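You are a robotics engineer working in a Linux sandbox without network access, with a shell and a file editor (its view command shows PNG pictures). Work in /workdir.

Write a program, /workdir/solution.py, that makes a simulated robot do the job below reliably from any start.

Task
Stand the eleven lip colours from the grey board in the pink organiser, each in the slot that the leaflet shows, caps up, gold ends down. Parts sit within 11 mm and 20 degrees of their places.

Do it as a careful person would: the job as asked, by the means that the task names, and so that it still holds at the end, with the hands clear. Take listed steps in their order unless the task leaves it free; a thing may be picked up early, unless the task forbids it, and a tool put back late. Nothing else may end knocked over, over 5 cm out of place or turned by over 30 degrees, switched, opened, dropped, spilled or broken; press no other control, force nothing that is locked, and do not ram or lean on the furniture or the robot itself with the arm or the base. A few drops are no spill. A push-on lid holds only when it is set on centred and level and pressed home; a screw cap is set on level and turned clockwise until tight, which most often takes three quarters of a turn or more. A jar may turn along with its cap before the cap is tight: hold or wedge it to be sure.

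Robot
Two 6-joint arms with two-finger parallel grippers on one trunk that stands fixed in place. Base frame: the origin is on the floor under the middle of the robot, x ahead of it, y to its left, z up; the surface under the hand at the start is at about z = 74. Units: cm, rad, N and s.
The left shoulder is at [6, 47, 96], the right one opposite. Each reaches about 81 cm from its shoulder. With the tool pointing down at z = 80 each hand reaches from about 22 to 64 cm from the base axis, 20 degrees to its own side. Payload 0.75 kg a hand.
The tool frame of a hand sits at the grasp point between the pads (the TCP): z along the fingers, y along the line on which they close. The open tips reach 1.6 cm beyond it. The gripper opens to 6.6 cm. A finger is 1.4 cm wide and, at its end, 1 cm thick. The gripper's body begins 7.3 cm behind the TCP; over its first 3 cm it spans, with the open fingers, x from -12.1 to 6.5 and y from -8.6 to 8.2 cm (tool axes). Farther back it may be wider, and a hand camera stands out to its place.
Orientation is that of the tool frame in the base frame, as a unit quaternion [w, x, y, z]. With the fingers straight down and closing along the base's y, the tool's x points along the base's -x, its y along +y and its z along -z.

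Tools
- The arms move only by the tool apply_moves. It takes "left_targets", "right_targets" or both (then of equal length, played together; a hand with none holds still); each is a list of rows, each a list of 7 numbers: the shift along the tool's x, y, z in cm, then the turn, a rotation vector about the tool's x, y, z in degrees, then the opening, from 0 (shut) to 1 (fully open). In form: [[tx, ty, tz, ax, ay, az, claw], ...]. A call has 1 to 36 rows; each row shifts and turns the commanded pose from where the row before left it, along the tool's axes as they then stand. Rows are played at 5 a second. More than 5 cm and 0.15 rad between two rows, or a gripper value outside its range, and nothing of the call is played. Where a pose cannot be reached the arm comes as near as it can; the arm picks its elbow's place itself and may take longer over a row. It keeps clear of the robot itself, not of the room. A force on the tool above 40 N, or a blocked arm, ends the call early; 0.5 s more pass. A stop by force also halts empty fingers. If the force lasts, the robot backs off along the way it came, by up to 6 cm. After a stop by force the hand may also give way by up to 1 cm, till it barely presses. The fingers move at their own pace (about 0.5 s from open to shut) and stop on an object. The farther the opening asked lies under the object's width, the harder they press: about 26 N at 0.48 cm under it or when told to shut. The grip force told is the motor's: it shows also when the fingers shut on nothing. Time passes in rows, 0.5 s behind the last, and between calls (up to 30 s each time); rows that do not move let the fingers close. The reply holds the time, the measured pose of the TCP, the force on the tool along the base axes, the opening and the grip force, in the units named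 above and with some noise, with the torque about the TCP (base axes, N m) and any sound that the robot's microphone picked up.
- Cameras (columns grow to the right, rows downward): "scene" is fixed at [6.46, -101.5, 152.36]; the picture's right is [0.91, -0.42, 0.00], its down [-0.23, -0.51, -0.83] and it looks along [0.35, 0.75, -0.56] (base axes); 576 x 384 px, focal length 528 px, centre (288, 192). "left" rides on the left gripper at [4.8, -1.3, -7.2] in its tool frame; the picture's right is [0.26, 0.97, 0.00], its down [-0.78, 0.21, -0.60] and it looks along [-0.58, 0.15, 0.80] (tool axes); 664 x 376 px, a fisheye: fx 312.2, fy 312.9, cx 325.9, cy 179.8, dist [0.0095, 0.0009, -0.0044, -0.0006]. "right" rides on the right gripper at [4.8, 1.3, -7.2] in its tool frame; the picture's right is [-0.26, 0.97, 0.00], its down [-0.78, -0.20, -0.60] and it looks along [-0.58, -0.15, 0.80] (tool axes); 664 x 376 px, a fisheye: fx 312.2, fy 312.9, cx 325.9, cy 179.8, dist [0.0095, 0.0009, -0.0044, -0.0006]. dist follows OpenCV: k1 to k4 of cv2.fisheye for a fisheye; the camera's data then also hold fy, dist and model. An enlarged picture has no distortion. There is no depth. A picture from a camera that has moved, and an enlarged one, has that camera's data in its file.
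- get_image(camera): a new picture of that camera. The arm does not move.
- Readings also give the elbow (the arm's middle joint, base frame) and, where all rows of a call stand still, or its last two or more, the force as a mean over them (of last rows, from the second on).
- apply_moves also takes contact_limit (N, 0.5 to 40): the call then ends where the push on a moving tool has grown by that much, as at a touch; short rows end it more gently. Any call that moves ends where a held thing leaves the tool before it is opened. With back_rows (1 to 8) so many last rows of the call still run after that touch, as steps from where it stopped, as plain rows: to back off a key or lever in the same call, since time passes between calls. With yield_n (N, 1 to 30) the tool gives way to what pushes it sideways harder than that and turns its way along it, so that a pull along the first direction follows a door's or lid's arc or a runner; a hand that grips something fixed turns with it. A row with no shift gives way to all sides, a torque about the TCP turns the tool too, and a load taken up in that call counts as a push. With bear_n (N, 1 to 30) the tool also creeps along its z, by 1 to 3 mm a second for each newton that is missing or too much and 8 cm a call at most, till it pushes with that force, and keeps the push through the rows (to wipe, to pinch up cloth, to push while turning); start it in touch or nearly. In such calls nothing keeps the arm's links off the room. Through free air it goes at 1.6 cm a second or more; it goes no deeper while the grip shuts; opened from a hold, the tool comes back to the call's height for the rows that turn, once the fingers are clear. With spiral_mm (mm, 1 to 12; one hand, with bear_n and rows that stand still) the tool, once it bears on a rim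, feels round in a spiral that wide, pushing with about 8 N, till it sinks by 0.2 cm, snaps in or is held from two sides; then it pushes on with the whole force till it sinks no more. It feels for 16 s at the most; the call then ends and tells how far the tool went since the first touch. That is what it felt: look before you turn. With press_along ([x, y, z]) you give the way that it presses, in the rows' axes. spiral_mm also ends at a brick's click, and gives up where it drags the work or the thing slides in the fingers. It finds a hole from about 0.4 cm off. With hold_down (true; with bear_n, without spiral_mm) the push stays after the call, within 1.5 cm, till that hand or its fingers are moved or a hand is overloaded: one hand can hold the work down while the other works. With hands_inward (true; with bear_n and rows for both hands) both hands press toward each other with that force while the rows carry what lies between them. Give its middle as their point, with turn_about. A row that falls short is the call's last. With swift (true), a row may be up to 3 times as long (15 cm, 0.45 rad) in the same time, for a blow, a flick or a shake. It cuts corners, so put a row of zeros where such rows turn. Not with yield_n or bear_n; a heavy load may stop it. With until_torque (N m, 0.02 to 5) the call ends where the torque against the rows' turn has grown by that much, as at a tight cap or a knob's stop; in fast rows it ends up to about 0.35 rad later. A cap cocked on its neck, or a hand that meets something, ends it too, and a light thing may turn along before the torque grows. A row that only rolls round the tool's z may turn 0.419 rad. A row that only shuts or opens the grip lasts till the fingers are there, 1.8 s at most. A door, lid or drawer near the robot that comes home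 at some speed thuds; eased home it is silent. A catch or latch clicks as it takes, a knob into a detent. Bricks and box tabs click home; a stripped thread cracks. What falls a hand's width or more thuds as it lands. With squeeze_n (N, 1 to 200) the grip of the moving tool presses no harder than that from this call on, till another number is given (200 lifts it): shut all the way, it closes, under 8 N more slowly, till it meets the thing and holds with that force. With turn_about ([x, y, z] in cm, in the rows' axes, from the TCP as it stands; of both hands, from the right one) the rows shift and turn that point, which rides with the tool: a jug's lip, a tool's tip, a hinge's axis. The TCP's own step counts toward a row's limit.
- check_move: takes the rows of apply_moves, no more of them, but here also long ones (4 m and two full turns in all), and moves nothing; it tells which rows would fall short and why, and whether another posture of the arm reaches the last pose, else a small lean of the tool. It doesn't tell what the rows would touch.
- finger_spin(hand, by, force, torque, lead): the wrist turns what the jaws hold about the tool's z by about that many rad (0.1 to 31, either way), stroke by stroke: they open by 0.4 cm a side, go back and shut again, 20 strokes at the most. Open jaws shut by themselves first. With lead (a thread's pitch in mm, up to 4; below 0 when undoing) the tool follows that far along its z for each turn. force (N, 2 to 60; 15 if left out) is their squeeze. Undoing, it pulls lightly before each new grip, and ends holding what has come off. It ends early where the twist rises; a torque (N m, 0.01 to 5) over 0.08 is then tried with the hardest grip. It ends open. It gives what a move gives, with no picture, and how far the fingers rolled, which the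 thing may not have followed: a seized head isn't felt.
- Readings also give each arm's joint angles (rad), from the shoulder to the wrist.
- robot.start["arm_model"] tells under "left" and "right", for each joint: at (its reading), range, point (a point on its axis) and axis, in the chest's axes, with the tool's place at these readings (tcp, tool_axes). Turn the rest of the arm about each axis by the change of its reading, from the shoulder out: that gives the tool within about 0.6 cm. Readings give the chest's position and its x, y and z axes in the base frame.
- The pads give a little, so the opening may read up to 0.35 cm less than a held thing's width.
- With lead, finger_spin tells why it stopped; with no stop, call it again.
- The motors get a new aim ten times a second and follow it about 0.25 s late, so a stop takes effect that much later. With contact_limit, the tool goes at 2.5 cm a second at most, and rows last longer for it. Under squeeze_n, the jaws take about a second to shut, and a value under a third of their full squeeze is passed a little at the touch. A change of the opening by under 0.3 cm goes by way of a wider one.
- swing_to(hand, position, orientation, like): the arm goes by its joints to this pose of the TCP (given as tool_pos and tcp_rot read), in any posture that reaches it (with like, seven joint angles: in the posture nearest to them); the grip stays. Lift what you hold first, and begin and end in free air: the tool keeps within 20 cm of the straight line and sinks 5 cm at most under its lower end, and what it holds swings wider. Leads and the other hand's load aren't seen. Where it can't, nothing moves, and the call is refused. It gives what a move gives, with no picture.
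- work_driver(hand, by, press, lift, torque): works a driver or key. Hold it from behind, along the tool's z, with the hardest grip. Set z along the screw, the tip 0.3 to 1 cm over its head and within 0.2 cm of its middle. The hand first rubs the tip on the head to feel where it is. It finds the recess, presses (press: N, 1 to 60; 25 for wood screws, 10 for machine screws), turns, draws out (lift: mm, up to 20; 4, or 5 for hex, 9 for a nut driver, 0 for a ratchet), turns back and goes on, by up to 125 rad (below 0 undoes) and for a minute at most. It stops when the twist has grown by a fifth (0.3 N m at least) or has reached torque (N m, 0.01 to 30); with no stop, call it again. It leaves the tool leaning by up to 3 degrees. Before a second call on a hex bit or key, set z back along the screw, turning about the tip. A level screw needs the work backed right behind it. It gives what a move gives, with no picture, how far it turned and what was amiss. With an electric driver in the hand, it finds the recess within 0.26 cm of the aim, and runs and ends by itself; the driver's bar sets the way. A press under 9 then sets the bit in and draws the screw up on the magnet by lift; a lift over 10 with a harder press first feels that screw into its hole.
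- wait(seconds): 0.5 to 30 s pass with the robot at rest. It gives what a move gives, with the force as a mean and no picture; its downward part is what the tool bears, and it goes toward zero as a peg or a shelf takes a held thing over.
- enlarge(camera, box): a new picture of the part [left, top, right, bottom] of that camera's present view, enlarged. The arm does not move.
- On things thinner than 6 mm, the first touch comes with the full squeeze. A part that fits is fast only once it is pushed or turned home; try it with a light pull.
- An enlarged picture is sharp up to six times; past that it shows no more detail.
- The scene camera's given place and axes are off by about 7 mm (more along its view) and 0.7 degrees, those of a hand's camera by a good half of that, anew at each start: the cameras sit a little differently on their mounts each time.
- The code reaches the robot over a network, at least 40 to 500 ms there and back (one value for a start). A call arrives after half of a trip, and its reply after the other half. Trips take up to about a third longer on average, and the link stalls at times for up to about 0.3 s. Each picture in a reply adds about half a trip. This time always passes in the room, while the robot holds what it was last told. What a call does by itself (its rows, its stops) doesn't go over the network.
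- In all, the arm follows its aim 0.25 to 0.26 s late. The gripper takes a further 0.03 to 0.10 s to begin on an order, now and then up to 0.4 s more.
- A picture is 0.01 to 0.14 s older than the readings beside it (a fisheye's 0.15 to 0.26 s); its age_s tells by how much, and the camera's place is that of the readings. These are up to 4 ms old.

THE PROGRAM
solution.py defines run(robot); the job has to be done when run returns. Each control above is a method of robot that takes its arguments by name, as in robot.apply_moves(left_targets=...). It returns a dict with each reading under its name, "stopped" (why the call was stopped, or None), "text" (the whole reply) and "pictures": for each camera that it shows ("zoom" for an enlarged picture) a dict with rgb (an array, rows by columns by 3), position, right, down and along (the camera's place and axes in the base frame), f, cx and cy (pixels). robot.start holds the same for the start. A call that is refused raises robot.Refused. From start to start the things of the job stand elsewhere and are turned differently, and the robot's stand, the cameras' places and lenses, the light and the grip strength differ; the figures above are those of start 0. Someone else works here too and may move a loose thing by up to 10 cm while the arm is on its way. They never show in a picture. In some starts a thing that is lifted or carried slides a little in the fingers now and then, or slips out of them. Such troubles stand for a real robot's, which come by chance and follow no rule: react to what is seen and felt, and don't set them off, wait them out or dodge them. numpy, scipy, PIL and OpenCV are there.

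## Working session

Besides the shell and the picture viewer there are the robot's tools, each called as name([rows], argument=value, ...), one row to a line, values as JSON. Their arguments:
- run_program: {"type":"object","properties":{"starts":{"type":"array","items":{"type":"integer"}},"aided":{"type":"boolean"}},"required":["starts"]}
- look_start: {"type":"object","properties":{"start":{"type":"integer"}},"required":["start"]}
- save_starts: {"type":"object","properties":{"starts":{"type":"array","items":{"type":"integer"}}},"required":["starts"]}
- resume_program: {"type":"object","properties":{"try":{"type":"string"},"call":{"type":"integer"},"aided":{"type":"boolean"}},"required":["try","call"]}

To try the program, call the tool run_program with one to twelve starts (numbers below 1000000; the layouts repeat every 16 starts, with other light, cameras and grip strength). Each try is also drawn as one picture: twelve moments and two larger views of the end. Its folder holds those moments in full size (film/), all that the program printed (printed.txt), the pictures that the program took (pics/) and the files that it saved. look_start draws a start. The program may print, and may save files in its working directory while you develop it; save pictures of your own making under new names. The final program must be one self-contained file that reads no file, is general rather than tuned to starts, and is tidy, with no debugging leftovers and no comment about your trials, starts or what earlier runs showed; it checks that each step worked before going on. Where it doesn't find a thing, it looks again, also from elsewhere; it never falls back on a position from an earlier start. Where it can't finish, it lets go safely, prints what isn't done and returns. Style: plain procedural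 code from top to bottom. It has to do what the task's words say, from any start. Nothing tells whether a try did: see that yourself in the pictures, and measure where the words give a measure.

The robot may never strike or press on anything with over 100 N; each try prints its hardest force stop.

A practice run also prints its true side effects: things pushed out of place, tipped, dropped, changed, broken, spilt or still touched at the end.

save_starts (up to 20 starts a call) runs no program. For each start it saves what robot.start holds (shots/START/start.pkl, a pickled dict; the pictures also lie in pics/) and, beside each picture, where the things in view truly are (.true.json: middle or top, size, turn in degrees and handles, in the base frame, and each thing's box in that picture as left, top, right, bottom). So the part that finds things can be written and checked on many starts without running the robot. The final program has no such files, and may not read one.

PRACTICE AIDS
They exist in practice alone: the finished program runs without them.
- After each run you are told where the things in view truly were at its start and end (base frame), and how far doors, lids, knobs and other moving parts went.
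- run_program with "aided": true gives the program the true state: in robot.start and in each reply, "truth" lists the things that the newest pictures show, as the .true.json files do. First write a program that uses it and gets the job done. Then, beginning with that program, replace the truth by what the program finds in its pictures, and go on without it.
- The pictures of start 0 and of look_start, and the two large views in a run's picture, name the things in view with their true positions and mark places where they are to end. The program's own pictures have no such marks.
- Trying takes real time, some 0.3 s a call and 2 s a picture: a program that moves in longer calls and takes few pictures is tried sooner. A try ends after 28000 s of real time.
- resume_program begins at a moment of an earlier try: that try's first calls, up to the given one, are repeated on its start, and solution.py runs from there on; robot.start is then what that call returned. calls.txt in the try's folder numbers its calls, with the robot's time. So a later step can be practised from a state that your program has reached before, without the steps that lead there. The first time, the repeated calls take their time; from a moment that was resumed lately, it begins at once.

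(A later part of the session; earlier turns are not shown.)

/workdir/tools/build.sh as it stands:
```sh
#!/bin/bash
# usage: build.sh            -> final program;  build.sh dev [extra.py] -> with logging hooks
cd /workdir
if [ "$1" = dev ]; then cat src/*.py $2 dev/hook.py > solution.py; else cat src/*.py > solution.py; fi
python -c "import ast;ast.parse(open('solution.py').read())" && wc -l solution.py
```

```bash
cd /workdir && cp -r src old/src_028 && tools/build.sh && python tools/unused.py; awk '{ if (length($0) > 137) print FILENAME": "FNR": "length($0) }' solution.py; wc -l solution.py; sed -n 1,520p solution.py
```

```text
1876 solution.py
unused top ['run']
grid UNDEFINED {'axes'}
longest line 137 0
1876 solution.py
"""Stand eleven lip colours in the stepped organiser, as its leaflet shows.

Each part is taken by its cap with slanted fingers, turned upright and lowered into its slot. A part that cannot be
taken like that where it lies is first laid down somewhere better. The arms are calibrated against the organiser's
rims, as their own cameras see them. All that is known of the world is kept in the dict w.
"""
import time

import cv2
import numpy as np
from scipy.spatial.transform import Rotation

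# ---------------------------------------------------------------- geometry and kinematics
HANDS = ("right", "left")
SIDE = {"right": 1, "left": -1}
X, Y, Z = 0, 1, 2
UP = np.array([0.0, 0.0, 1.0])
JOINT_LOW = np.array([-3.054, -1.815, 0.035, -3.054, -1.833, -3.054])
JOINT_HIGH = np.array([3.054, 1.222, 3.107, 3.054, 2.199, 3.054])
JOINT_MARGIN = np.array([0.1, 0.045, 0.5, 0.12, 0.2, 0.12])
UPPER_ARM = np.array([5.955, 0.0, 30.0])
FOREARM, HAND_LENGTH = 30.0, 20.0
WRIST_TO_TOOL = np.array([[0.0, 0.0, 1.0], [0.0, 1.0, 0.0], [-1.0, 0.0, 0.0]])
FULL_OPENING = 6.6


def norm(v):
    return np.linalg.norm(v, axis=-1)


def unit(v):
    return v / (norm(v)[..., None] + 1e-12)


def rot(axis, angle):
    """Rotation about a coordinate axis; for an array of angles, an array of matrices."""
    i, j = (axis + 1) % 3, (axis + 2) % 3
    R = np.zeros(np.shape(angle) + (3, 3))
    R[..., axis, axis] = 1
    R[..., i, i] = R[..., j, j] = np.cos(angle)
    R[..., j, i] = np.sin(angle)
    R[..., i, j] = -np.sin(angle)
    return R


def rot_vec(v):
    return cv2.Rodrigues(np.asarray(v, float))[0]


def vec_of(R):
    return Rotation.from_matrix(R).as_rotvec()


def heading(angle):
    return rot(Z, angle)[..., X]


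def heading_of(v):
    return np.arctan2(v[..., Y], v[..., X])


def placed(points, p, R):
    """Points given in a frame, for one pose of that frame or an array of poses."""
    return p[..., None, :] + points @ np.swapaxes(R, -1, -2)


def grid(*axes):
    return np.stack(np.meshgrid(*axes, indexing="ij"), -1).reshape(-1, len(axes))


def shoulder(hand):
    return np.array([6.0, -47.0 * SIDE[hand], 96.0])


def forward(hand, q):
    """Place and axes of the tool at the six joint angles q."""
    s, q = SIDE[hand], np.transpose(q)
    waist = rot(Z, s * q[0])
    forearm = waist @ rot(Y, q[1] + q[2] - np.pi / 2)
    wrist = shoulder(hand) + waist @ rot(Y, q[1]) @ UPPER_ARM + FOREARM * forearm[..., X]
    R = forearm @ rot(X, s * q[3]) @ rot(Y, q[4]) @ rot(X, s * q[5]) @ WRIST_TO_TOOL
    return wrist + HAND_LENGTH * R[..., Z], R


def inverse(hand, p, R):
    """Joint angles (elbow up, wrist not flipped) for a tool pose; beyond the arm's length the elbow is straight."""
    s = SIDE[hand]
    wrist = p - HAND_LENGTH * R[..., Z] - shoulder(hand)
    a, b = norm(UPPER_ARM), FOREARM
    d = np.clip(norm(wrist), 5, a + b - 1e-3)
    turn, rise = heading_of(wrist), np.arcsin(unit(wrist)[..., Z])
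    lift = np.arctan2(UPPER_ARM[Z], UPPER_ARM[X]) - rise - np.arccos((a * a + d * d - b * b) / (2 * a * d))
    pitch = np.arccos((b * b + d * d - a * a) / (2 * b * d)) - rise
    M = rot(Y, -pitch) @ rot(Z, -turn) @ R @ WRIST_TO_TOOL.T
    return np.stack([s * turn, lift, pitch - lift + np.pi / 2, s * np.arctan2(M[..., 1, 0], -M[..., 2, 0]),
                     np.arccos(np.clip(M[..., 0, 0], -1, 1)), s * np.arctan2(M[..., 0, 1], M[..., 0, 2])], -1)


def strain(hand, p, R):
    """What a pose costs the arm: 0 if easy, more if stretched or with a straight wrist, infinite out of range."""
    q = inverse(hand, p, R)
    elbow, bend, rolls = q[..., 2], q[..., 4], np.abs(q[..., [3, 5]])
    inside = np.all((q > JOINT_LOW + JOINT_MARGIN) & (q < JOINT_HIGH - JOINT_MARGIN), -1) & (bend > 0.28)
    stretch = np.maximum(0.9 - elbow, 0) + 3 * np.maximum(q[..., 1] - 1.1, 0)
    wrist = np.maximum(0.5 - bend, 0) + np.maximum(rolls - [2.4, 2.75], 0).sum(-1)
    return np.where(inside, 0.5 * (stretch + wrist), np.inf)


def robust_fit(miss, x, mean, covariance, noise, tolerance):
    """Values near the mean that make miss(x) small, where misses beyond the tolerance count little; and their covariance."""
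    prior = np.linalg.inv(covariance)
    for _ in range(3):
        r = miss(x)
        J = np.column_stack([(miss(x + step) - r) / 1e-4 for step in 1e-4 * np.eye(len(x))])
        weight = 1 / (1 + (r / tolerance) ** 2) / noise ** 2
        information = prior + J.T @ (J * weight[:, None])
        x = x - np.linalg.solve(information, J.T @ (weight * r) + prior @ (x - mean))
    return x, np.linalg.inv(information)


# ---------------------------------------------------------------- the things of the job
PITCH, WALL, SLOT_DEPTH = 2.7, 0.3, 3.0
RIM = (3.4, 4.6, 5.8)  # rim heights of the front, middle and back row
BOARD_HALF, BOARD_THICKNESS = np.array([14.5, 29.0]), 0.8
# length, radius, length of the body (coloured, or the gold end), where the cap begins, row
KINDS = {"gloss": (10.6, 0.9, 6.9, 7.2, 2), "tint": (8.8, 0.9, 5.47, 5.77, 1), "lipstick": (7.5, 1.02, 2.96, 2.96, 0)}
# The leaflet's steps; each row from left to right, seen from the low front.
LEAFLET = (("gloss", ("red", "yellow", "purple", "green")),
           ("tint", ("blue", "orange", "pink", "teal")),
           ("lipstick", ("black", "white", None, "brown")))
UPRIGHT = 0.85  # the least height of a part's axis at which it counts as being on its foot
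ANY_SIDE = np.array([0.6, 0.7, 0.4])
# w["estimate"] holds, for each arm, the errors of its joints and of its camera's mount, then the organiser's pose.
ARM_ERRORS = {"right": slice(0, 12), "left": slice(12, 24)}
ORGANISER = slice(24, 28)


def leaflet_parts():
    """One record a lip colour: 'foot' is its lower end, 'axis' points from there to the cap.

    While it lies, 'side' points across it; once it is in its slot, 'stance' is its axis in the organiser's own axes.
    A part that was lost and found again may have 'tumbled': it may then be 'propped' on something, on its foot or in a
    wrong slot and, if it is a square tint, have a 'roll' about its axis."""
    parts = []
    for kind, colours in LEAFLET:
        length, radius, body, cap, row = KINDS[kind]
        for column, colour in enumerate(colours):
            if colour:
                paint = {"gloss": (colour, "white"), "tint": (colour, "black"), "lipstick": ("gold", colour)}[kind]
                parts.append(dict(name=f"{colour} {kind}", kind=kind, length=length, radius=radius, body=body, cap=cap, paint=paint,
                                  row=row, column=column, state="lost", foot=None, axis=None, side=None, stance=UP,
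                                  tumbled=False, propped=False, roll=0.0, laid=[], misses=0, unseen=0))
    return parts


def parts_that_are(w, state):
    return [part for part in w["parts"] if part["state"] == state]


def middle(part):
    return part["foot"] + part["axis"] * part["length"] / 2


def top(part):
    return part["foot"] + part["axis"] * part["length"]


def rod_axes(axis, side):
    """Axes with z along the given one and x as near to the side as may be."""
    y = unit(np.cross(axis, side))
    return np.column_stack([np.cross(y, axis), y, axis])


def lie_of(part):
    """Middle of a lying part, and axes with x toward its cap and y to its side."""
    return middle(part), np.roll(rod_axes(part["axis"], part["side"]), 1, 1)


def lying_at(part, centre, turn):
    return dict(propped_at(part, centre, heading(turn)), propped=False)


def propped_at(part, centre, axis):
    side = np.cross(UP, axis) if axis[Z] < UPRIGHT else ANY_SIDE
    return dict(part, state="lying", foot=centre - axis * part["length"] / 2, axis=axis, side=side, stance=UP, propped=True)


def organiser_pose(w):
    pose = w["estimate"][ORGANISER]
    return pose[:3], rot(Z, pose[3])


def board_height(w):
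    return w["estimate"][ORGANISER][Z]


def slot_mouth(w, part):
    """Middle of the part's slot at the height of its rim."""
    place, R = organiser_pose(w)
    return place + R @ [(part["column"] - 1.5) * PITCH, (part["row"] - 1) * PITCH, RIM[part["row"]]]


def slot_is_free(w, part):
    return clearance(w, slot_mouth(w, part) + UP, part) > 0.4


def stood(w, part):
    """A copy of the part that stands in its slot."""
    axis = organiser_pose(w)[1] @ part["stance"]
    return dict(part, state="standing", foot=slot_mouth(w, part) - SLOT_DEPTH / 2 * (UP + axis), axis=axis)


def carried(held, p, R):
    """A part given in the tool's frame, where it is at this tool pose."""
    return dict(held, state="held", foot=p + R @ held["foot"], axis=R @ held["axis"])


def on_board(w, points):
    """Points in the board's axes: x away from the robot, y to the left, z above the felt."""
    x, y, turn = w["board"]
    return (points - [x, y, board_height(w)]) @ rot(Z, turn)


def from_board(w, points):
    x, y, turn = w["board"]
    return points @ rot(Z, -turn) + [x, y, board_height(w)]


def ground_height(w, points):
    """Height of the board under each point, or of the table if the point is beside the board."""
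    return board_height(w) - BOARD_THICKNESS * np.any(np.abs(on_board(w, points)[..., :2]) > BOARD_HALF + 0.7, -1)


# ---------------------------------------------------------------- clearance
def box_points(low, high, step):
    points = grid(*[np.linspace(a, b, int(np.ceil((b - a) / step)) + 1) for a, b in zip(low, high)])
    return points[np.any((points == low) | (points == high), axis=1)]


def finger_section(z):
    """Extent of a finger at z in the tool frame: least x, greatest x, thickness."""
    return (np.interp(z, [-7.3, -4.7, 1.6], [-2.9, -3.15, -0.6]),
            np.interp(z, [-7.3, -4.8, -3.5, 1.6], [2.0, 2.5, 1.5, 0.7]),
            np.interp(z, [-4.0, 1.6], [2.7, 0.7]))


def finger_points(gap):
    points = []
    for z in (1.6, 0.8, 0, -0.8, -1.8, -3, -4.5, -6):
        low, high, thick = finger_section(z)
        points += [(x, side * (gap / 2 + y), z) for x in np.linspace(low, high, 3) for y in (0, thick) for side in (1, -1)]
    return np.array(points)


BODY_BOXES = np.array([[[-3.6, -8.4, -10.5], [2.9, 8.4, -7.3]],  # the bar that carries the fingers
                       [[3.6, -2.6, -9.6], [6.3, 2.6, -7.2]],  # the hand camera
                       [[-3.5, -3.5, -24], [3.5, 3.5, -11]]])  # motor and wrist
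BODY = np.vstack([*[box_points(low, high, step) for (low, high), step in zip(BODY_BOXES, (2.2, 2.7, 4.4))],
                  [(x, y, z) for y in (-2.2, 0, 2.2) for x, z in  # the bracket on the other side
                   ((-12.1, -12.1), (-10.9, -9.9), (-9, -10.7), (-7.1, -11.3), (-5, -11), (-8.4, -14))]])


def rod_points(part):
    return part["foot"][..., None, :] + np.linspace(0, part["length"], 9)[:, None] * part["axis"][..., None, :]


def rod_distance(points, part):
    d = points - middle(part)
    along = d @ part["axis"]
    across = np.sqrt(np.maximum((d * d).sum(-1) - along ** 2, 0)) - part["radius"]
    along = np.abs(along) - part["length"] / 2
    return np.minimum(np.maximum(across, along), 0) + np.hypot(np.maximum(across, 0), np.maximum(along, 0))


def box_distance(points, centre, half):
    d = np.abs(points - centre) - half
    return norm(np.maximum(d, 0)) + np.minimum(d.max(-1), 0)


def organiser_distance(w, points):
    place, R = organiser_pose(w)
    local = (points - place) @ R
    return np.min([box_distance(local, [0, (row - 1) * PITCH, 0], [2 * PITCH + WALL / 2, (PITCH + WALL) / 2, height])
                   for row, height in enumerate(RIM)], 0)


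def room_distance(w, points):
    """Distance to the robot's platform, and to the space kept for the leaflet behind the board and the things beside it."""
    platform = np.maximum(points[:, X] - 17.5, points[:, Z] - 84.3)
    x, y, z = on_board(w, points).T
    leaflet = np.maximum((BOARD_HALF[X] + 4 + 0.7 * z - x) * 0.82, z - 27)
    left = np.maximum(BOARD_HALF[Y] + 4.5 - y, z - 9 - np.clip(y - BOARD_HALF[Y] - 4.5, 0, 7))
    right = np.maximum(BOARD_HALF[Y] + 5 + y, z - 4)
    return np.min([platform, leaflet, left, right], 0)


def clearance(w, points, but=None):
    """Distance from each point to the nearest thing but the board and the given part; true up to 4 cm."""
    flat = points.reshape(-1, 3)
    nearest = room_distance(w, flat)

    def within(corners, margin):
        index = np.flatnonzero(flat[:, Z] < corners[:, Z].max() + margin)
        for axis in (Y, X):
            value = flat[index, axis]
            index = index[(value > corners[:, axis].min() - margin) & (value < corners[:, axis].max() + margin)]
        return index

    near = within(organiser_pose(w)[0][None], 11)
    nearest[near] = np.minimum(nearest[near], organiser_distance(w, flat[near]))
    for part in w["parts"]:
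        if part["state"] in ("lying", "standing") and not (but and part["name"] == but["name"]):
            near = within(rod_points(part), 5)
            nearest[near] = np.minimum(nearest[near], rod_distance(flat[near], part))
    return nearest.reshape(points.shape[:-1])


def body_clearance(w, p, R):
    """Least room round the hand without its fingers; none at a pose from which it has been held back before."""
    body = placed(BODY, p, R)
    room = np.minimum(clearance(w, body), body[..., Z] - board_height(w)).min(-1)
    for part in parts_that_are(w, "standing"):  # a cap is slim enough to pass between the body's points
        cap = (top(part) - 0.7 * part["axis"] - p)[..., None, :] @ R
        room = np.minimum(room, box_distance(cap, BODY_BOXES.mean(1), np.ptp(BODY_BOXES, axis=1) / 2).min(-1) - part["radius"])
    for place, axes in w["blocked"]:
        room = np.where((norm(p - place) < 1.5) & ((R * axes).sum((-2, -1)) > 2.85), np.minimum(room, 0), room)
    return room


def hand_clearance(w, p, R, gap, but=None):
    """Least room round the fingers, and round the rest of the hand."""
    return clearance(w, placed(finger_points(gap), p, R), but).min(-1), body_clearance(w, p, R)


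# ---------------------------------------------------------------- moving
# Friction makes each joint rest short of its command, by about this much after a move down and after a move up its range.
FIRST_LAG = np.array([[-0.002, -0.033, -0.017, -0.004, -0.006, -0.004], [0.002, 0.004, 0.0, 0.004, 0.006, 0.004]])
LAG_SPREAD = np.array([0.012, 0.035, 0.025, 0.015, 0.015, 0.015])
PARKED = np.array([0.55, -0.55, 2.05, 0.0, 1.6, 0.0])
SHOULDER_RISE = np.array([0, 0.02, 0, 0, 0, 0])  # taken from the joint angles, it lifts the hand by about 1 cm


def pose_read(reply, hand):
    w, x, y, z = reply[hand + "_tcp_rot"]
    return np.array(reply[hand + "_tool_pos"]), Rotation.from_quat([x, y, z, w]).as_matrix()


def note(w, reply):
    for hand in HANDS:
        w[hand].update(q=inverse(hand, *pose_read(reply, hand)), gap=reply[hand + "_gripper_width"],
                       force=np.array(reply[hand + "_wrist_force"]))
    return reply


def tool_pose(w, hand, q=None):
    """Where the tool truly is at these joint readings, or at the last ones."""
    return forward(hand, (w[hand]["q"] if q is None else q) + w["estimate"][ARM_ERRORS[hand]][:6])


def joints_for(w, hand, p, R):
    return inverse(hand, p, R) - w["estimate"][ARM_ERRORS[hand]][:6]


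def rest(w, hand):
    """Command the pose in which the arm is, so that the command is known again."""
    arm = w[hand]
    p, R = forward(hand, arm["q"])
    x, y, z, s = Rotation.from_matrix(R).as_quat()
    arm["command"] = arm["q"].copy()
    try:
        note(w, w["robot"].swing_to(hand=hand, position=p.tolist(), orientation=[s, x, y, z], like=np.insert(arm["q"], 2, 0).tolist()))
    except w["robot"].Refused:
        note(w, w["robot"].wait(seconds=0.5))


def rows_through(hand, commands, opening, pace):
    """Rows that lead through these joint commands, then stand still while the arm settles."""
    rows = []
    for a, b in zip(commands, commands[1:]):
        if np.any(a != b):
            shares = np.linspace(0, 1, 25)
            p, R = forward(hand, a + shares[:, None] * (b - a))
            needed = np.maximum(norm(np.diff(p, axis=0)) / pace, norm(vec_of(np.swapaxes(R[:-1], 1, 2) @ R[1:])) / 0.135)
            needed = np.r_[0, np.cumsum(np.maximum(needed, np.abs(b - a).max() / 24 / 0.14))]
            shares = np.interp(np.linspace(0, needed[-1], 2 + int(needed[-1])), needed, shares)
            p, R = forward(hand, a + shares[:, None] * (b - a))
            rows += [[*(R[i].T @ (p[i + 1] - p[i])), *np.degrees(vec_of(R[i].T @ R[i + 1])), opening] for i in range(len(p) - 1)]
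    return np.array(rows + 2 * [[0, 0, 0, 0, 0, 0, opening]]).tolist()


def follow(w, hand, path, pace=3.5, free_air=False):
    """Move through joint readings, commanding each joint ahead by its lag. False if the move was stopped."""
    arm = w[hand]
    if free_air:
        arm["lag"] = arm["usual_lag"].copy()
    path = np.vstack([arm["q"], path])
    commands, going = [arm["command"]], np.zeros(6)
    for a, b in zip(path, path[1:]):
        moves = np.abs(b - a) > 2e-4
        lag = np.where(b > a, arm["lag"][1], arm["lag"][0])
        turns_back = moves & (np.sign(b - a) != going) & ((a + lag - commands[-1]) * np.sign(b - a) > 0.004)
        commands.append(np.where(turns_back, a + lag, commands[-1]))
        commands.append(np.clip(np.where(moves, b + lag, commands[-1]), JOINT_LOW + 0.02, JOINT_HIGH - 0.02))
        going = np.where(moves, np.sign(b - a), going)
    rows = rows_through(hand, commands, arm["opening"], pace)
    for first in range(0, len(rows), 36):
        try:
            reply = note(w, w["robot"].apply_moves(**{hand + "_targets": rows[first:first + 36]}))
        except w["robot"].Refused:
            reply = None
        if not reply or reply["stopped"] or "out of reach" in reply["text"]:
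            rest(w, hand)
            return False
    if np.abs(arm["q"] - path[-1]).max() > 0.12:
        rest(w, hand)
        return False
    arm["command"] = commands[-1]
    went = going == [[-1], [1]]
    lag = np.clip(arm["command"] - arm["q"], FIRST_LAG - LAG_SPREAD, FIRST_LAG + LAG_SPREAD)
    if free_air:
        arm["usual_lag"] += 0.4 * (lag - arm["usual_lag"]) * (went & (np.abs(path[-1] - path[-2]) > 0.04))
    arm["lag"] = np.where(went, np.clip(lag, arm["usual_lag"] - LAG_SPREAD / 3, arm["usual_lag"] + LAG_SPREAD / 3), arm["lag"])
    return True


def line(w, hand, start, end):
    """Joint readings along the straight way from one tool pose to another."""
    turn = vec_of(end[1] @ start[1].T)
    shares = np.linspace(0, 1, 2 + int(max(norm(end[0] - start[0]) / 2.5, norm(turn) / 0.1)))[1:, None]
    return joints_for(w, hand, start[0] + shares * (end[0] - start[0]), Rotation.from_rotvec(shares * turn).as_matrix() @ start[1])


def shift(w, hand, step, pace=2.0):
    p, R = tool_pose(w, hand)
    return follow(w, hand, line(w, hand, (p, R), (p + step, R)), pace)


def nudge(w, hand, point, target):
    """Bring a point of the tool to the target with the arm's first three joints. Gives how far off it comes to rest."""
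    q = w[hand]["q"].copy()
    for _ in range(3):
        p, R = tool_pose(w, hand, q + 1e-4 * np.eye(6)[:4] * [1, 1, 1, 0, 0, 0])
        at = p + R @ point
        q[:3] += np.linalg.solve((at[:3] - at[3]).T / 1e-4, target - at[3])
    follow(w, hand, q, 1.0)
    p, R = tool_pose(w, hand)
    return p + R @ point - target


def set_gap(w, hand, gap):
    arm = w[hand]
    arm["opening"] = gap / FULL_OPENING
    note(w, w["robot"].apply_moves(**{hand + "_targets": [[0, 0, 0, 0, 0, 0, arm["opening"]]]}))


def room_round(w, hand, q):
    """Least room round the hand and what it holds, at each of these joint readings."""
    arm = w[hand]
    p, R = tool_pose(w, hand, q)
    points = placed(finger_points(arm["gap"]), p, R)
    room = np.minimum(np.minimum(clearance(w, points), points[..., Z] - board_height(w)).min(-1), body_clearance(w, p, R))
    if arm["held"]:
        points = placed(rod_points(arm["held"]), p, R)
        room = np.minimum(room, np.minimum(clearance(w, points), points[..., Z] - board_height(w)).min(-1) - arm["held"]["radius"])
    return room


def way_to(w, hand, goal):
    """Joint readings that lead to the goal clear of things: direct, or up and over. None if there is no such way."""
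    ends = np.array([w[hand]["q"], goal])
    p, R = tool_pose(w, hand, ends)
    inward = unit((shoulder(hand) - p) * [1, 1, 0])
    best = (-np.inf, None)
    for rise, arch, draw_in in ((0, 0, 0), (4, 0, 0), (4, 5, 0), (8, 4, 0), (8, 4, 3), (12, 6, 0), (12, 6, 6), (16, 8, 10), (16, 20, 0)):
        raised = joints_for(w, hand, p + rise * UP + draw_in * inward, R)
        awkward = (raised[:, 2] < 0.45) | (raised[:, 4] < 0.2) | (np.abs(raised - ends).max(1) > 1.2)
        awkward |= np.any((raised < JOINT_LOW + 0.05) | (raised > JOINT_HIGH - 0.05), 1)
        raised[awkward] = ends[awkward] - rise * SHOULDER_RISE
        path = np.array([ends[0], raised[0], raised.mean(0) - arch * SHOULDER_RISE, raised[1], ends[1]] if rise else ends)
        dense = np.vstack([np.linspace(a, b, 2 + int(np.abs(b - a).max() / 0.04)) for a, b in zip(path, path[1:])])
        room = room_round(w, hand, dense)
        gone = np.r_[0, np.cumsum(norm(np.diff(dense, axis=0) * [50, 50, 40, 12, 20, 8]))]
        spare = (room - np.minimum(3.0, np.minimum(room[0] + 0.12 * gone, room[-1] + 0.12 * (gone[-1] - gone)) - 0.3)).min()
        if spare > best[0] and room.min() > min(room[0], room[-1], 1) - 0.7:
            best = (spare, path[1:])
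        if best[0] >= 0:
            break
    return best[1]


def travel(w, hand, goal, gap=None):
    """Go to these joint readings; the fingers narrow to the gap before, or widen to it after. False if it did not get there."""
    wider = 0 if gap is None else gap / FULL_OPENING - w[hand]["opening"]
    if wider < 0:
        set_gap(w, hand, gap)
    path = way_to(w, hand, goal)
    arrived = path is not None and follow(w, hand, path, free_air=True)
    if wider > 0 and arrived:
        set_gap(w, hand, gap)
    return arrived


def park(w, hand):
    if np.abs(w[hand]["q"] - PARKED).max() > 0.1:
        travel(w, hand, PARKED)


def use(w, hand):
    """Get the other hand out of this one's way."""
    park(w, HANDS[1 - HANDS.index(hand)])


# ---------------------------------------------------------------- cameras
def camera_mount(hand):
    return np.array([4.83, 1.28 * SIDE[hand], -7.235])


def picture_axes(picture):
    return np.column_stack([picture[name] for name in ("right", "down", "along")])
```

```bash
cd /workdir && sed -n 520,990p solution.py
```

```text
def camera_pose(w, hand, q, errors=None):
    """Where the hand's camera truly is at these joint readings."""
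    errors = w["estimate"][ARM_ERRORS[hand]] if errors is None else errors
    p, R = forward(hand, q + errors[:6])
    return p + R @ (camera_mount(hand) + errors[9:12]), R @ w[hand]["camera_axes"] @ rot_vec(errors[6:9])


def aim(w, view):
    view["position"], view["axes"] = camera_pose(w, view["hand"], view["q"])
    return view


def pixels(lens, local):
    """Pixels of points given in the camera's axes."""
    sideways, depth = local[..., :2], local[..., 2:]
    if lens.get("model") != "fisheye":
        return sideways / np.maximum(depth, 0.1) * lens["f"] + [lens["cx"], lens["cy"]]
    radius = norm(sideways)[..., None] + 1e-9
    angle = np.arctan2(radius, depth)
    bent = angle * np.polyval([*lens["dist"][::-1], 1], np.minimum(angle, 1.3) ** 2)
    return sideways / radius * bent * [lens["f"], lens["fy"]] + [lens["cx"], lens["cy"]]


def project(view, points):
    return pixels(view, (points - view["position"]) @ view["axes"])


def take_view(w, hand, part=None):
    """A picture from the hand's camera; with a part, enlarged round it."""
    arm = w[hand]
    time.sleep(0.3)  # a picture is older than its readings, so the arm must have been still for a while
    if part is None:
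        picture = w["robot"].get_image(camera=hand)["pictures"][hand]
    else:
        position, axes = camera_pose(w, hand, arm["q"])
        size = np.array(arm["lens"]["rgb"].shape[1::-1])
        margin = 3 if part["state"] == "standing" else 2
        around = (rod_points(part)[:, None] - position) @ axes + margin * heading(np.arange(8) * np.pi / 4)
        at = np.clip(pixels(arm["lens"], around).reshape(-1, 2), 0, size)
        half = int(np.clip(np.ptp(at, axis=0).max() / 2, 70, size[1] // 2))
        centre = np.clip((at.min(0) + at.max(0)) / 2, half, size - half).astype(int)
        picture = w["robot"].enlarge(camera=hand, box=np.r_[centre - half, centre + half].tolist())["pictures"]["zoom"]
    R = picture_axes(picture) @ arm["camera_axes"].T
    arm["q"] = inverse(hand, picture["position"] - arm["camera_offset"] - R @ camera_mount(hand), R)
    return aim(w, dict(picture, hand=hand, q=arm["q"], gap=arm["gap"], held=arm["held"]))


def sample(image, at):
    """The image at these pixels; not a number outside it."""
    flat = at.reshape(len(at), -1, 2).astype(np.float32)
    values = cv2.remap(image, flat, None, cv2.INTER_LINEAR, borderValue=(np.nan,) * 3)
    return values.reshape(at.shape[:-1] + image.shape[2:])


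def in_picture(view, points, margin=4):
    at = project(view, points)
    return np.all((at > margin) & (at < np.array(view["rgb"].shape[1::-1]) - margin), -1)


def behind_fingers(w, view, points):
    """Which points the hand's own fingers hide from its camera."""
    p, R = tool_pose(w, view["hand"], view["q"])
    eye, local = (view["position"] - p) @ R, (points - p) @ R
    ray = unit(local - eye)
    hidden = ray[..., Z] < 0.2
    for z in np.r_[np.arange(-7.4, -4.6, 0.25), np.arange(-4.4, 1.9, 0.6)]:
        way = (z - eye[Z]) / np.maximum(ray[..., Z], 1e-3)
        x, y = eye[X] + way * ray[..., X], np.abs(eye[Y] + way * ray[..., Y]) - view["gap"] / 2
        low, high, thick = finger_section(z)
        in_finger = (x > low - 0.1) & (x < high + 0.15) & (y > 0.14) & (y < (thick + 0.1 if z > -4.5 else 6))
        hidden |= (way > 0) & (local[..., Z] > z) & in_finger
    return hidden


def behind_things(w, view, points, but=None):
    """Which points the organiser or a part hides from the camera."""
    ray = points[:, None] + unit(view["position"] - points)[:, None] * np.arange(0.7, 14, 0.6)[:, None]
    hidden = organiser_distance(w, ray).min(1) < -0.05
    parts = parts_that_are(w, "lying") + parts_that_are(w, "standing")
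    if view["held"]:
        parts.append(carried(view["held"], *tool_pose(w, view["hand"], view["q"])))
    for part in parts:
        if not (but and part["name"] == but["name"]):
            hidden |= rod_distance(ray, part).min(1) < (0.35 if part["state"] == "standing" else 0.1)
    return hidden


def shown(w, view, points, but=None):
    return in_picture(view, points) & ~behind_fingers(w, view, points) & ~behind_things(w, view, points, but)


def viewpoints(w, hand, point, distance, tilts):
    """Joint readings that aim the camera at the point from this distance, and the cost of each."""
    tilt, bearing, roll = np.radians(grid(tilts, np.arange(0, 360, 45), np.arange(0, 360, 30))).T
    past_fingers = rot(X, np.radians(-22 if w[hand]["held"] else -12))
    R = rot(Z, bearing) @ rot(Y, np.pi - tilt) @ rot(Z, roll) @ past_fingers @ w[hand]["camera_axes"].T
    p = point - distance * (rot(Z, bearing) @ rot(Y, np.pi - tilt))[..., Z] - R @ camera_mount(hand)
    cost = strain(hand, p, R) + tilt
    q, cost = joints_for(w, hand, p, R)[cost < np.inf], cost[cost < np.inf]
    free = room_round(w, hand, q) > 3
    return q[free], cost[free]


def look_at(w, hand, point, distance, like=None, tilts=(0, 15, 30, 45)):
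    """A picture of the point from above, from a posture like the given or the present one; None if there is none."""
    use(w, hand)
    q, cost = viewpoints(w, hand, point, distance, tilts)
    if not len(q):
        return None
    unlike = 0.1 * np.abs(q - w[hand]["q"]).max(1) if like is None else 0.6 * norm((q - like) * [2, 2, 2, 0.6, 1, 0.6])
    arrived = travel(w, hand, q[np.argmin(cost + unlike)], None if w[hand]["held"] else FULL_OPENING)
    return take_view(w, hand) if arrived else None


def top_view(view, image, height, area, scale):
    """The image as seen from above on a level plane over the area (x0, y0, x1, y1); rows go along x. Also the points."""
    x, y = np.arange(area[0], area[2], 1 / scale), np.arange(area[1], area[3], 1 / scale)
    points = grid(x, y, [height]).reshape(len(x), len(y), 3)
    return sample(image, project(view, points)), points


def blur(image, sigma):
    return cv2.GaussianBlur(image, (0, 0), sigma)


# ---------------------------------------------------------------- finding the organiser, and calibrating against it
WORK_AREA = (22, -42, 74, 38)
ARM_DOUBT = np.r_[np.radians([0.8, 0.8, 0.8, 3, 3, 3, 0.5, 0.5, 0.5]), 0.5, 0.4, 0.7]
ARM_DRIFT = np.r_[np.radians([0.02, 0.02, 0.02, 0.05, 0.05, 0.05]), np.zeros(6)]
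VIEW_DOUBT = np.r_[np.radians([0.12] * 3), [0.025] * 3]  # of a single picture's pose


def rim_model():
    """Points on the middle of the organiser's rims, with the direction of the rim at each and its row."""
    shares = (0.23, 0.41, 0.59, 0.77)
    rims = [((i - 2 + t) * PITCH, (j - 1.5) * PITCH, RIM[min(j, 2)], 1, 0, 0) for j in range(4) for i in range(4) for t in shares]
    rims += [((i - 2) * PITCH, (j - 1.5 + t) * PITCH, RIM[j], 0, 1, 0) for j in range(3) for i in range(5) for t in shares]
    return np.hsplit(np.array(rims), 2)


RIM_POINTS, RIM_WAYS = rim_model()


def log_brightness(view):
    return np.log(view["rgb"].astype(np.float32).mean(2) + 10)


def ridge_image(brightness, per_cm):
    """High on thin bright bands, such as the rims."""
    return np.clip(blur(brightness, 0.13 * per_cm) - blur(brightness, 0.42 * per_cm), -0.15, 0.15)


def find_rims(view, brightness, points, ways, reach):
    """Pixel of the rim near each point, searched across it; the direction across; and how plain the rim is there."""
    at = project(view, points)
    along = project(view, points + 0.2 * ways) - at
    across = unit(along)[:, ::-1] * [-1, 1]
    half = np.abs(((project(view, points + WALL / 2 * np.cross(UP, ways)) - at) * across).sum(1))[:, None]
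    steps = np.arange(-reach, reach + 0.01, 0.5)

    def level(offset):
        centre = at[:, None] + (steps + offset)[..., None] * across[:, None]
        return np.mean([sample(brightness, centre + k * along[:, None]) for k in (-1, -0.5, 0, 0.5, 1)], 0)

    rise, fall = level(1.2 - half) - level(-1.2 - half), level(half - 1.2) - level(half + 1.2)
    offset, strength = peaks(np.minimum(rise, fall) + 0.3 * (rise + fall), steps)
    return at + offset[:, None] * across, across, strength


def peaks(scores, steps):
    """Place and height of the maximum in each row of scores."""
    scores = np.nan_to_num(scores)
    rows, best = np.arange(len(scores)), np.argmax(scores[:, 1:-1], 1) + 1
    before, peak, after = scores[rows, best - 1], scores[rows, best], scores[rows, best + 1]
    return steps[best] + (steps[1] - steps[0]) * np.clip((before - after) / (2 * (before - 2 * peak + after) - 1e-9), -1, 1), peak


def open_rims(w, view):
    """The points of the rims that a view should show, and the rim's direction at each; in the organiser's axes."""
    seen = shown(w, view, placed(RIM_POINTS, *organiser_pose(w)))
    return RIM_POINTS[seen], RIM_WAYS[seen]


def rims_in_place(w, view):
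    """Are the few rims that a close view shows where they are expected?"""
    (model, ways), (place, R) = open_rims(w, view), organiser_pose(w)
    if len(model) < 6:
        return True
    reach = 0.3 * view["f"] / norm(place + 4.5 * UP - view["position"])
    return np.mean(find_rims(view, blur(log_brightness(view), 0.8), placed(model, place, R), ways @ R.T, reach)[2] > 0.1) > 0.58


def supposing(w, estimate):
    """The organiser and the parts in it as they would stand with another estimate."""
    trial = dict(w, estimate=estimate)
    return dict(trial, parts=[stood(trial, part) for part in parts_that_are(w, "standing")])


def dot_votes(w, view):
    """How many more of the coloured dots on the standing parts a view shows in their places than it misses."""
    parts = [part for part in parts_that_are(w, "standing") if part["kind"] != "lipstick" and shown(w, view, top(part)[None], part)[0]]
    if not parts:
        return 0
    near = grid(*[np.linspace(-0.8, 0.8, 9)] * 2, [0])
    colours = sample(colours_of(w, view), project(view, np.array([top(part) + near for part in parts])))
    hues = np.array([PAINTS[part["paint"][0]][:2] for part in parts])[:, None]
    least_depth = np.where(colours[..., 2] > 0.4, 0.12, 0.45)  # glare makes a dot pale
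    alike = ((unit(colours[..., :2]) * unit(hues)).sum(2) > 0.975) & (norm(colours[..., :2]) > least_depth * norm(hues))
    return np.where(alike.mean(1) > 0.08, 1, -1).sum()


def fit_organiser(w, view):
    """Fit the estimate to the rims in a view. Gives (score, estimate, covariance).

    The score is the share of the rims in view that were found, raised or lowered by the dots on the standing parts."""
    hand = view["hand"]
    mean = np.r_[w["estimate"], np.zeros(6)]
    covariance = np.diag(np.r_[np.zeros(28), VIEW_DOUBT ** 2])
    covariance[:28, :28] = w["covariance"]

    def posed(x):
        position, axes = camera_pose(w, hand, view["q"], x[ARM_ERRORS[hand]])
        camera = dict(view, position=position + x[31:34], axes=axes @ rot_vec(x[28:31]))
        return camera, x[ORGANISER][:3], rot(Z, x[ORGANISER][3])

    def seen_at(x, points):
        camera, place, R = posed(x)
        return project(camera, placed(points, place, R))

    model, ways = open_rims(w, aim(w, view))
    failed = (0, w["estimate"], w["covariance"])
    if len(model) < 20:
        return failed
    per_cm = norm(seen_at(mean, model + 0.1 * ways) - seen_at(mean, model)).mean() / 0.1
    brightness = log_brightness(view)
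    smooth = blur(brightness, 0.8)

    def settle(start):
        x, spread = robust_fit(lambda x: (seen_at(x, model[::5]) - start[::5]).ravel(), mean, mean, covariance, 0.1 * per_cm, 1e3)
        for reach in np.array([0.6, 0.4, 0.25, 0.15]) * per_cm:
            camera, place, R = posed(x)
            found, across, strength = find_rims(camera, smooth, placed(model, place, R), ways @ R.T, max(reach, 2.5))
            plain = strength > 0.06
            if plain.sum() < 12:
                return failed

            def miss(x):
                return ((seen_at(x, model[plain]) - found[plain]) * across[plain]).sum(1)

            x, spread = robust_fit(miss, x, mean, covariance, 0.05 * per_cm, reach / 5)
        hits = np.zeros(len(model), bool)
        hits[plain] = np.abs(miss(x)) < max(0.8, 0.05 * per_cm)
        share = min(hits[ways[:, axis] == 1].sum() / (np.sum(ways[:, axis] == 1) + 2) for axis in (X, Y))
        return share * np.clip(1 + dot_votes(supposing(w, x[:28]), posed(x)[0]) / 4, 0.6, 2), x[:28], spread[:28, :28]

    # Slide and turn the whole pattern over the picture, as far as the estimate is in doubt.
    expected = seen_at(mean, model)
    slope = np.array([(seen_at(mean + step, model[:1]) - expected[:1])[0] / 1e-4 for step in 1e-4 * np.eye(34)])
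    doubt = np.clip(3 * np.sqrt(np.diag(slope.T @ covariance @ slope).max()) / per_cm, 0.9, 6)
    slides = grid(*[np.arange(-doubt, doubt + 0.01, 0.15)] * 2)
    turned = [seen_at(mean, model @ rot(Z, turn)) for turn in np.radians(np.arange(-4, 5) * min(2.5, doubt))]
    ridges = ridge_image(brightness, per_cm)
    match = np.array([np.nan_to_num(sample(ridges, pattern + per_cm * slides[:, None])).mean(1) for pattern in turned])
    best = failed
    for _ in range(3):
        turn, slide = np.unravel_index(match.argmax(), match.shape)
        if best[0] < 0.5 and match[turn, slide] > -1:
            best = max(best, settle(turned[turn] + per_cm * slides[slide]), key=lambda fit: fit[0])
        match[:, norm(slides - slides[slide]) < 0.7] = -1

    # The pattern also fits fairly well one slot aside, so the fit must stand out from those neighbours.
    for _ in range(4):
        if not 0.3 < best[0] < 0.88:
            break
        aside = [seen_at(np.r_[best[1], np.zeros(6)], model + [x * PITCH, y * PITCH, 0]) for x, y in ((1, 0), (-1, 0), (0, 1), (0, -1))]
        rivals = [settle(start) for start in aside if np.abs((start - expected).mean(0)).max() < (doubt + 0.5) * per_cm]
        rival = max(rivals, key=lambda fit: fit[0], default=failed)
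        if rival[0] <= best[0]:
            return best if rival[0] < best[0] - 0.07 else failed
        best = rival
    return best


def accept(w, view, estimate, covariance):
    w["estimate"], w["covariance"] = estimate, covariance
    aim(w, view)
    for part in w["parts"]:
        if part["state"] == "standing":
            part.update(stood(w, part))


def sight_organiser(w, view, may_have_moved=0.01, enough=0.55):
    """Improve the estimate with a view of the organiser. False if it is not seen where it is expected."""
    drift = np.zeros(28)
    drift[ARM_ERRORS[view["hand"]]] = ARM_DRIFT
    drift[ORGANISER] = may_have_moved * np.array([1, 1, 0, 0.15])
    w["covariance"] = w["covariance"] + np.diag(drift ** 2)
    score, estimate, covariance = fit_organiser(w, view)
    if score > enough:
        accept(w, view, estimate, covariance)
    return score > enough


def search_organiser(w, view):
    """Look for the pattern of rims all over a view, in every heading. True if it is found."""
    scale, half = 5, 38
    brightness = log_brightness(view)
    ridges = []
    for height in RIM:
        plan, points = top_view(view, brightness, board_height(w) + height, WORK_AREA, scale)
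        ridges.append(np.nan_to_num(ridge_image(plan, 1.3 * scale)))
    guesses = []
    for turn in np.radians(np.arange(0, 360, 5)):
        match = 0
        for height, image in zip(RIM, ridges):
            cells = np.round(RIM_POINTS[RIM_POINTS[:, Z] == height] @ rot(Z, -turn) * scale).astype(int) + half
            pattern = np.zeros((2 * half + 1,) * 2, np.float32)
            pattern[cells[:, X], cells[:, Y]] = 1
            match = match + cv2.filter2D(image, -1, pattern, borderType=cv2.BORDER_CONSTANT)
        guesses.append((match.max(), *points.reshape(-1, 3)[match.argmax(), :2], turn))
    guesses = [guess for i, guess in enumerate(guesses) if guess[0] >= max(guesses[i - 1][0], guesses[(i + 1) % len(guesses)][0])]
    covariance = w["covariance"].copy()
    loose = [24, 25, 27]
    covariance[loose, :] = covariance[:, loose] = 0
    covariance[loose, loose] = 4, 4, 0.03
    fits = []
    for _, x, y, turn in sorted(guesses, reverse=True)[:4]:
        trial = supposing(w, np.r_[w["estimate"][:24], x, y, board_height(w), turn])
        fits.append(fit_organiser(dict(trial, covariance=covariance), view))
        if fits[-1][0] > 0.8:
            break
    score, estimate, covariance = max(fits, key=lambda fit: fit[0])
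    if score > 0.65:
        accept(w, view, estimate, covariance)
    return score > 0.65


def check_organiser(w, view):
    """Find the organiser in a view that should show all of it, though someone may have moved it. True if that worked."""
    return sight_organiser(w, view, 0.15, 0.8) or search_organiser(w, view) or sight_organiser(w, view, enough=0.42)


def locate_organiser(w):
    """Find the organiser afresh, from one place after another, and confirm it from above. True if that worked."""
    for hand, x, y in (("right", 45, -5), ("left", 45, 3), ("right", 45, -17), ("left", 45, 15), ("right", 36, -5), ("left", 54, 0)):
        view = look_at(w, hand, np.array([x, y, board_height(w) + 4]), 31)
        if view and search_organiser(w, view):
            view = look_at(w, hand, organiser_pose(w)[0] + 4.5 * UP, 25)
            if view and search_organiser(w, view):
                return True
    return False


def calibrate(w, hand):
    """Sight the organiser from postures as unlike each other as may be. Gives the views in which that worked."""
    use(w, hand)
    visited, views = [], []
    for distance in (25, 19, 23, 18, 22, 18, 21, 19, 24, 20, 25, 27, 29, 31):
        q, cost = viewpoints(w, hand, organiser_pose(w)[0] + 4.5 * UP, distance, (0, 20, 35, 48) if views else (0, 20, 30))
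        if len(q) and len(views) < 7:
            novelty = np.min([norm((q - old) * [2, 2, 2, 1, 2, 0.6]) for old in visited], 0) if visited else -cost
            visited.append(q[np.argmax(novelty - 0.25 * np.abs(q - w[hand]["q"]).max(1) - 0.3 * cost)])
            travel(w, hand, visited[-1])
            view = take_view(w, hand)
            if sight_organiser(w, view, enough=0.78) or search_organiser(w, view):
                views.append(view)
    return views


# ---------------------------------------------------------------- measuring one part by its outline
DOT_RADIUS = 0.6  # of the coloured dot on the cap of a gloss or a tint


def girdle(part, height, radius, square=True):
    """Points round the part at a height, in its own axes."""
    ways = heading(np.linspace(0, 2 * np.pi, 32, endpoint=False))
    if square and part["kind"] == "tint":
        ways = ways / (np.abs(ways @ rot(Z, part["roll"])) ** 3).sum(1, keepdims=True) ** (1 / 3)
    return ways * radius + height * UP


def rod_edges(part, eye):
    """Points on the edges that show from the eye, and the edge's direction at each; all in the part's own axes."""
    length, radius = part["length"], part["radius"]
    profile = [(0, 0.08), (0.08, 0)] + [(length - 0.35 * (1 - np.sin(a)), 0.35 * (1 - np.cos(a))) for a in np.linspace(0, np.pi / 2, 4)]
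    skin = np.vstack([girdle(part, height, radius - inset) for height, inset in profile])
    seen = (skin - eye) @ rod_axes(unit(length / 2 * UP - eye), ANY_SIDE)
    flat = seen[:, :2] / seen[:, 2:]
    hull = cv2.convexHull(flat.astype(np.float32), returnPoints=False)[:, 0]
    hull = np.r_[hull, hull[0]]
    way = np.r_[0, np.cumsum(norm(np.diff(flat[hull], axis=0)))]
    edges = [np.column_stack([np.interp(np.linspace(0, way[-1], 65), way, skin[hull, i]) for i in range(3)])]
    for height in {part["body"], part["cap"]}:
        ring = girdle(part, height, radius)
        edges.append(np.roll(ring, 16 - np.argmax(unit(ring * [1, 1, 0]) @ eye), 0)[11:22])
    if eye[Z] > length + 1 and part["kind"] != "lipstick":
        dot = girdle(part, length, DOT_RADIUS, square=False)
        edges.append(np.vstack([dot, dot[0]])[::2] * [1.02, 1.02, 1])
    return np.vstack([(edge[1:] + edge[:-1]) / 2 for edge in edges]), np.vstack([unit(np.diff(edge, axis=0)) for edge in edges])


def edge_image(rgb, sigma):
    """Edges as vectors at twice their angle, with a length from 0 (none) to 1 (plain)."""
    smooth = blur(np.log(rgb.astype(np.float32) + 25), sigma)
    dx, dy = (cv2.Sobel(smooth, -1, *order) * sigma / 8 for order in ((1, 0), (0, 1)))
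    edges = np.dstack([(dx * dx - dy * dy).sum(2), 2 * (dx * dy).sum(2)])
    size = norm(edges)[..., None] + 1e-9
    return edges / (size + 0.05 * np.sqrt(size))


def apartness(at, reach):
    """For each set of pixels, a weight for each: 1 if it is alone, less where several crowd on the same edge."""
    x, y = np.moveaxis((at / reach).astype(np.float32), 2, 0)
    return 1 / np.maximum(1 - (x[:, None] - x[..., None]) ** 2 - (y[:, None] - y[..., None]) ** 2, 0).sum(2)


def fit_outline(w, view, part, side, doubt, trust):
    """The part as it best fits the edges in a view, and how well (0 to 1).

    The doubt is how far it may be from where it is thought to be: along its own x, y and z, and tilted about x and y.
    The greater the trust, the plainer a change must be to be believed."""
    pivot = {"held": part["length"] - GRIP_BELOW_TOP, "lying": part["length"] / 2, "standing": SLOT_DEPTH / 2}[part["state"]] * UP
    axes = rod_axes(part["axis"], side)
    centre = part["foot"] + axes @ pivot
    per_cm = view["f"] / norm(centre - view["position"])
    edges = edge_image(view["rgb"], max(1.0, 0.025 * per_cm))
    random = np.random.default_rng(0)

    def posed(x):
        R = axes @ rot(X, x[..., 3]) @ rot(Y, x[..., 4])
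        return centre + x[..., :3] @ axes.T - R @ pivot, R

    best = np.zeros((1, 5))
    for spread, count, keep, haze in ((1, 5000, 60, 0.09), (0.2, 3000, 30, 0.06), (0.1, 1500, 15, 0.035), (0.05, 800, 6, 0.02),
                                      (0.025, 400, 3, 0.012), (0.012, 300, 1, 0.012)):
        foot, R = posed(best[0])
        model, ways = rod_edges(part, (view["position"] - foot) @ R)
        points = placed(model, foot, R)
        seen = shown(w, view, points, part)
        if seen.sum() < 20:
            return part, 0
        along = project(view, points + 0.1 * ways @ R.T) - project(view, points)
        angle = 2 * np.arctan2(along[seen, X], -along[seen, Y])
        steps = np.maximum(spread * doubt, np.minimum(doubt, 2.5 * spread * np.array([0.3, 0.3, 0.6, 0.06, 0.06])))
        x = np.vstack([best, np.resize(best, (count, 5)) + random.triangular(-1, 0, 1, (count, 5)) * 1.3 * steps])
        at = project(view, placed(model[seen], *posed(x)))
        found = np.nan_to_num(sample(blur(edges, haze * per_cm), at))
        plain = found[..., 0] * np.cos(angle) + found[..., 1] * np.sin(angle)
        weights = np.vstack([apartness(some, 0.25 * per_cm) for some in np.array_split(at, count // 100)])
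        quality = (plain * weights).sum(1) / weights.sum(1)
        merit = quality * np.sqrt(weights.sum(1)) * (1 + (4 * x / doubt) ** 2).prod(1) ** -trust
        order = np.argsort(-merit)[:keep]
        best = x[order]
    foot, R = posed(best[0])
    return dict(part, foot=foot, axis=R[:, Z]), quality[order[0]]


def fit_rod(w, view, part, side, doubt, trust=0.015):
    """As fit_outline, with the best of all rolls that the part may have."""
    rolls = np.radians([0, 22.5, -22.5, 45]) if part["kind"] == "tint" and part["tumbled"] else [0.0]
    return max((fit_outline(w, view, dict(part, roll=roll), side, doubt, trust) for roll in rolls), key=lambda fit: fit[1])


# ---------------------------------------------------------------- finding the board and the parts on it
# Colours against the felt's, as logarithms: red over green, blue over green, brightness.
PAINTS = {"red": (0.9, 0, -0.2), "yellow": (0.22, -1.12, 0), "purple": (0.42, 0.57, -0.05), "green": (-0.6, -0.47, -0.2),
          "blue": (-0.39, 0.44, -0.1), "orange": (0.55, -0.5, 0.1), "pink": (0.5, 0.2, 0.38), "teal": (-0.66, -0.06, 0.17),
          "brown": (0.39, -0.24, -0.4), "gold": (0.17, -0.5, 0.25), "white": (0.02, -0.06, 0.62), "black": (0.03, -0.02, -0.7)}
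ON_TOP = grid(*[np.linspace(-0.35, 0.35, 4)] * 2, [0])  # points round the middle of a cap's top
```

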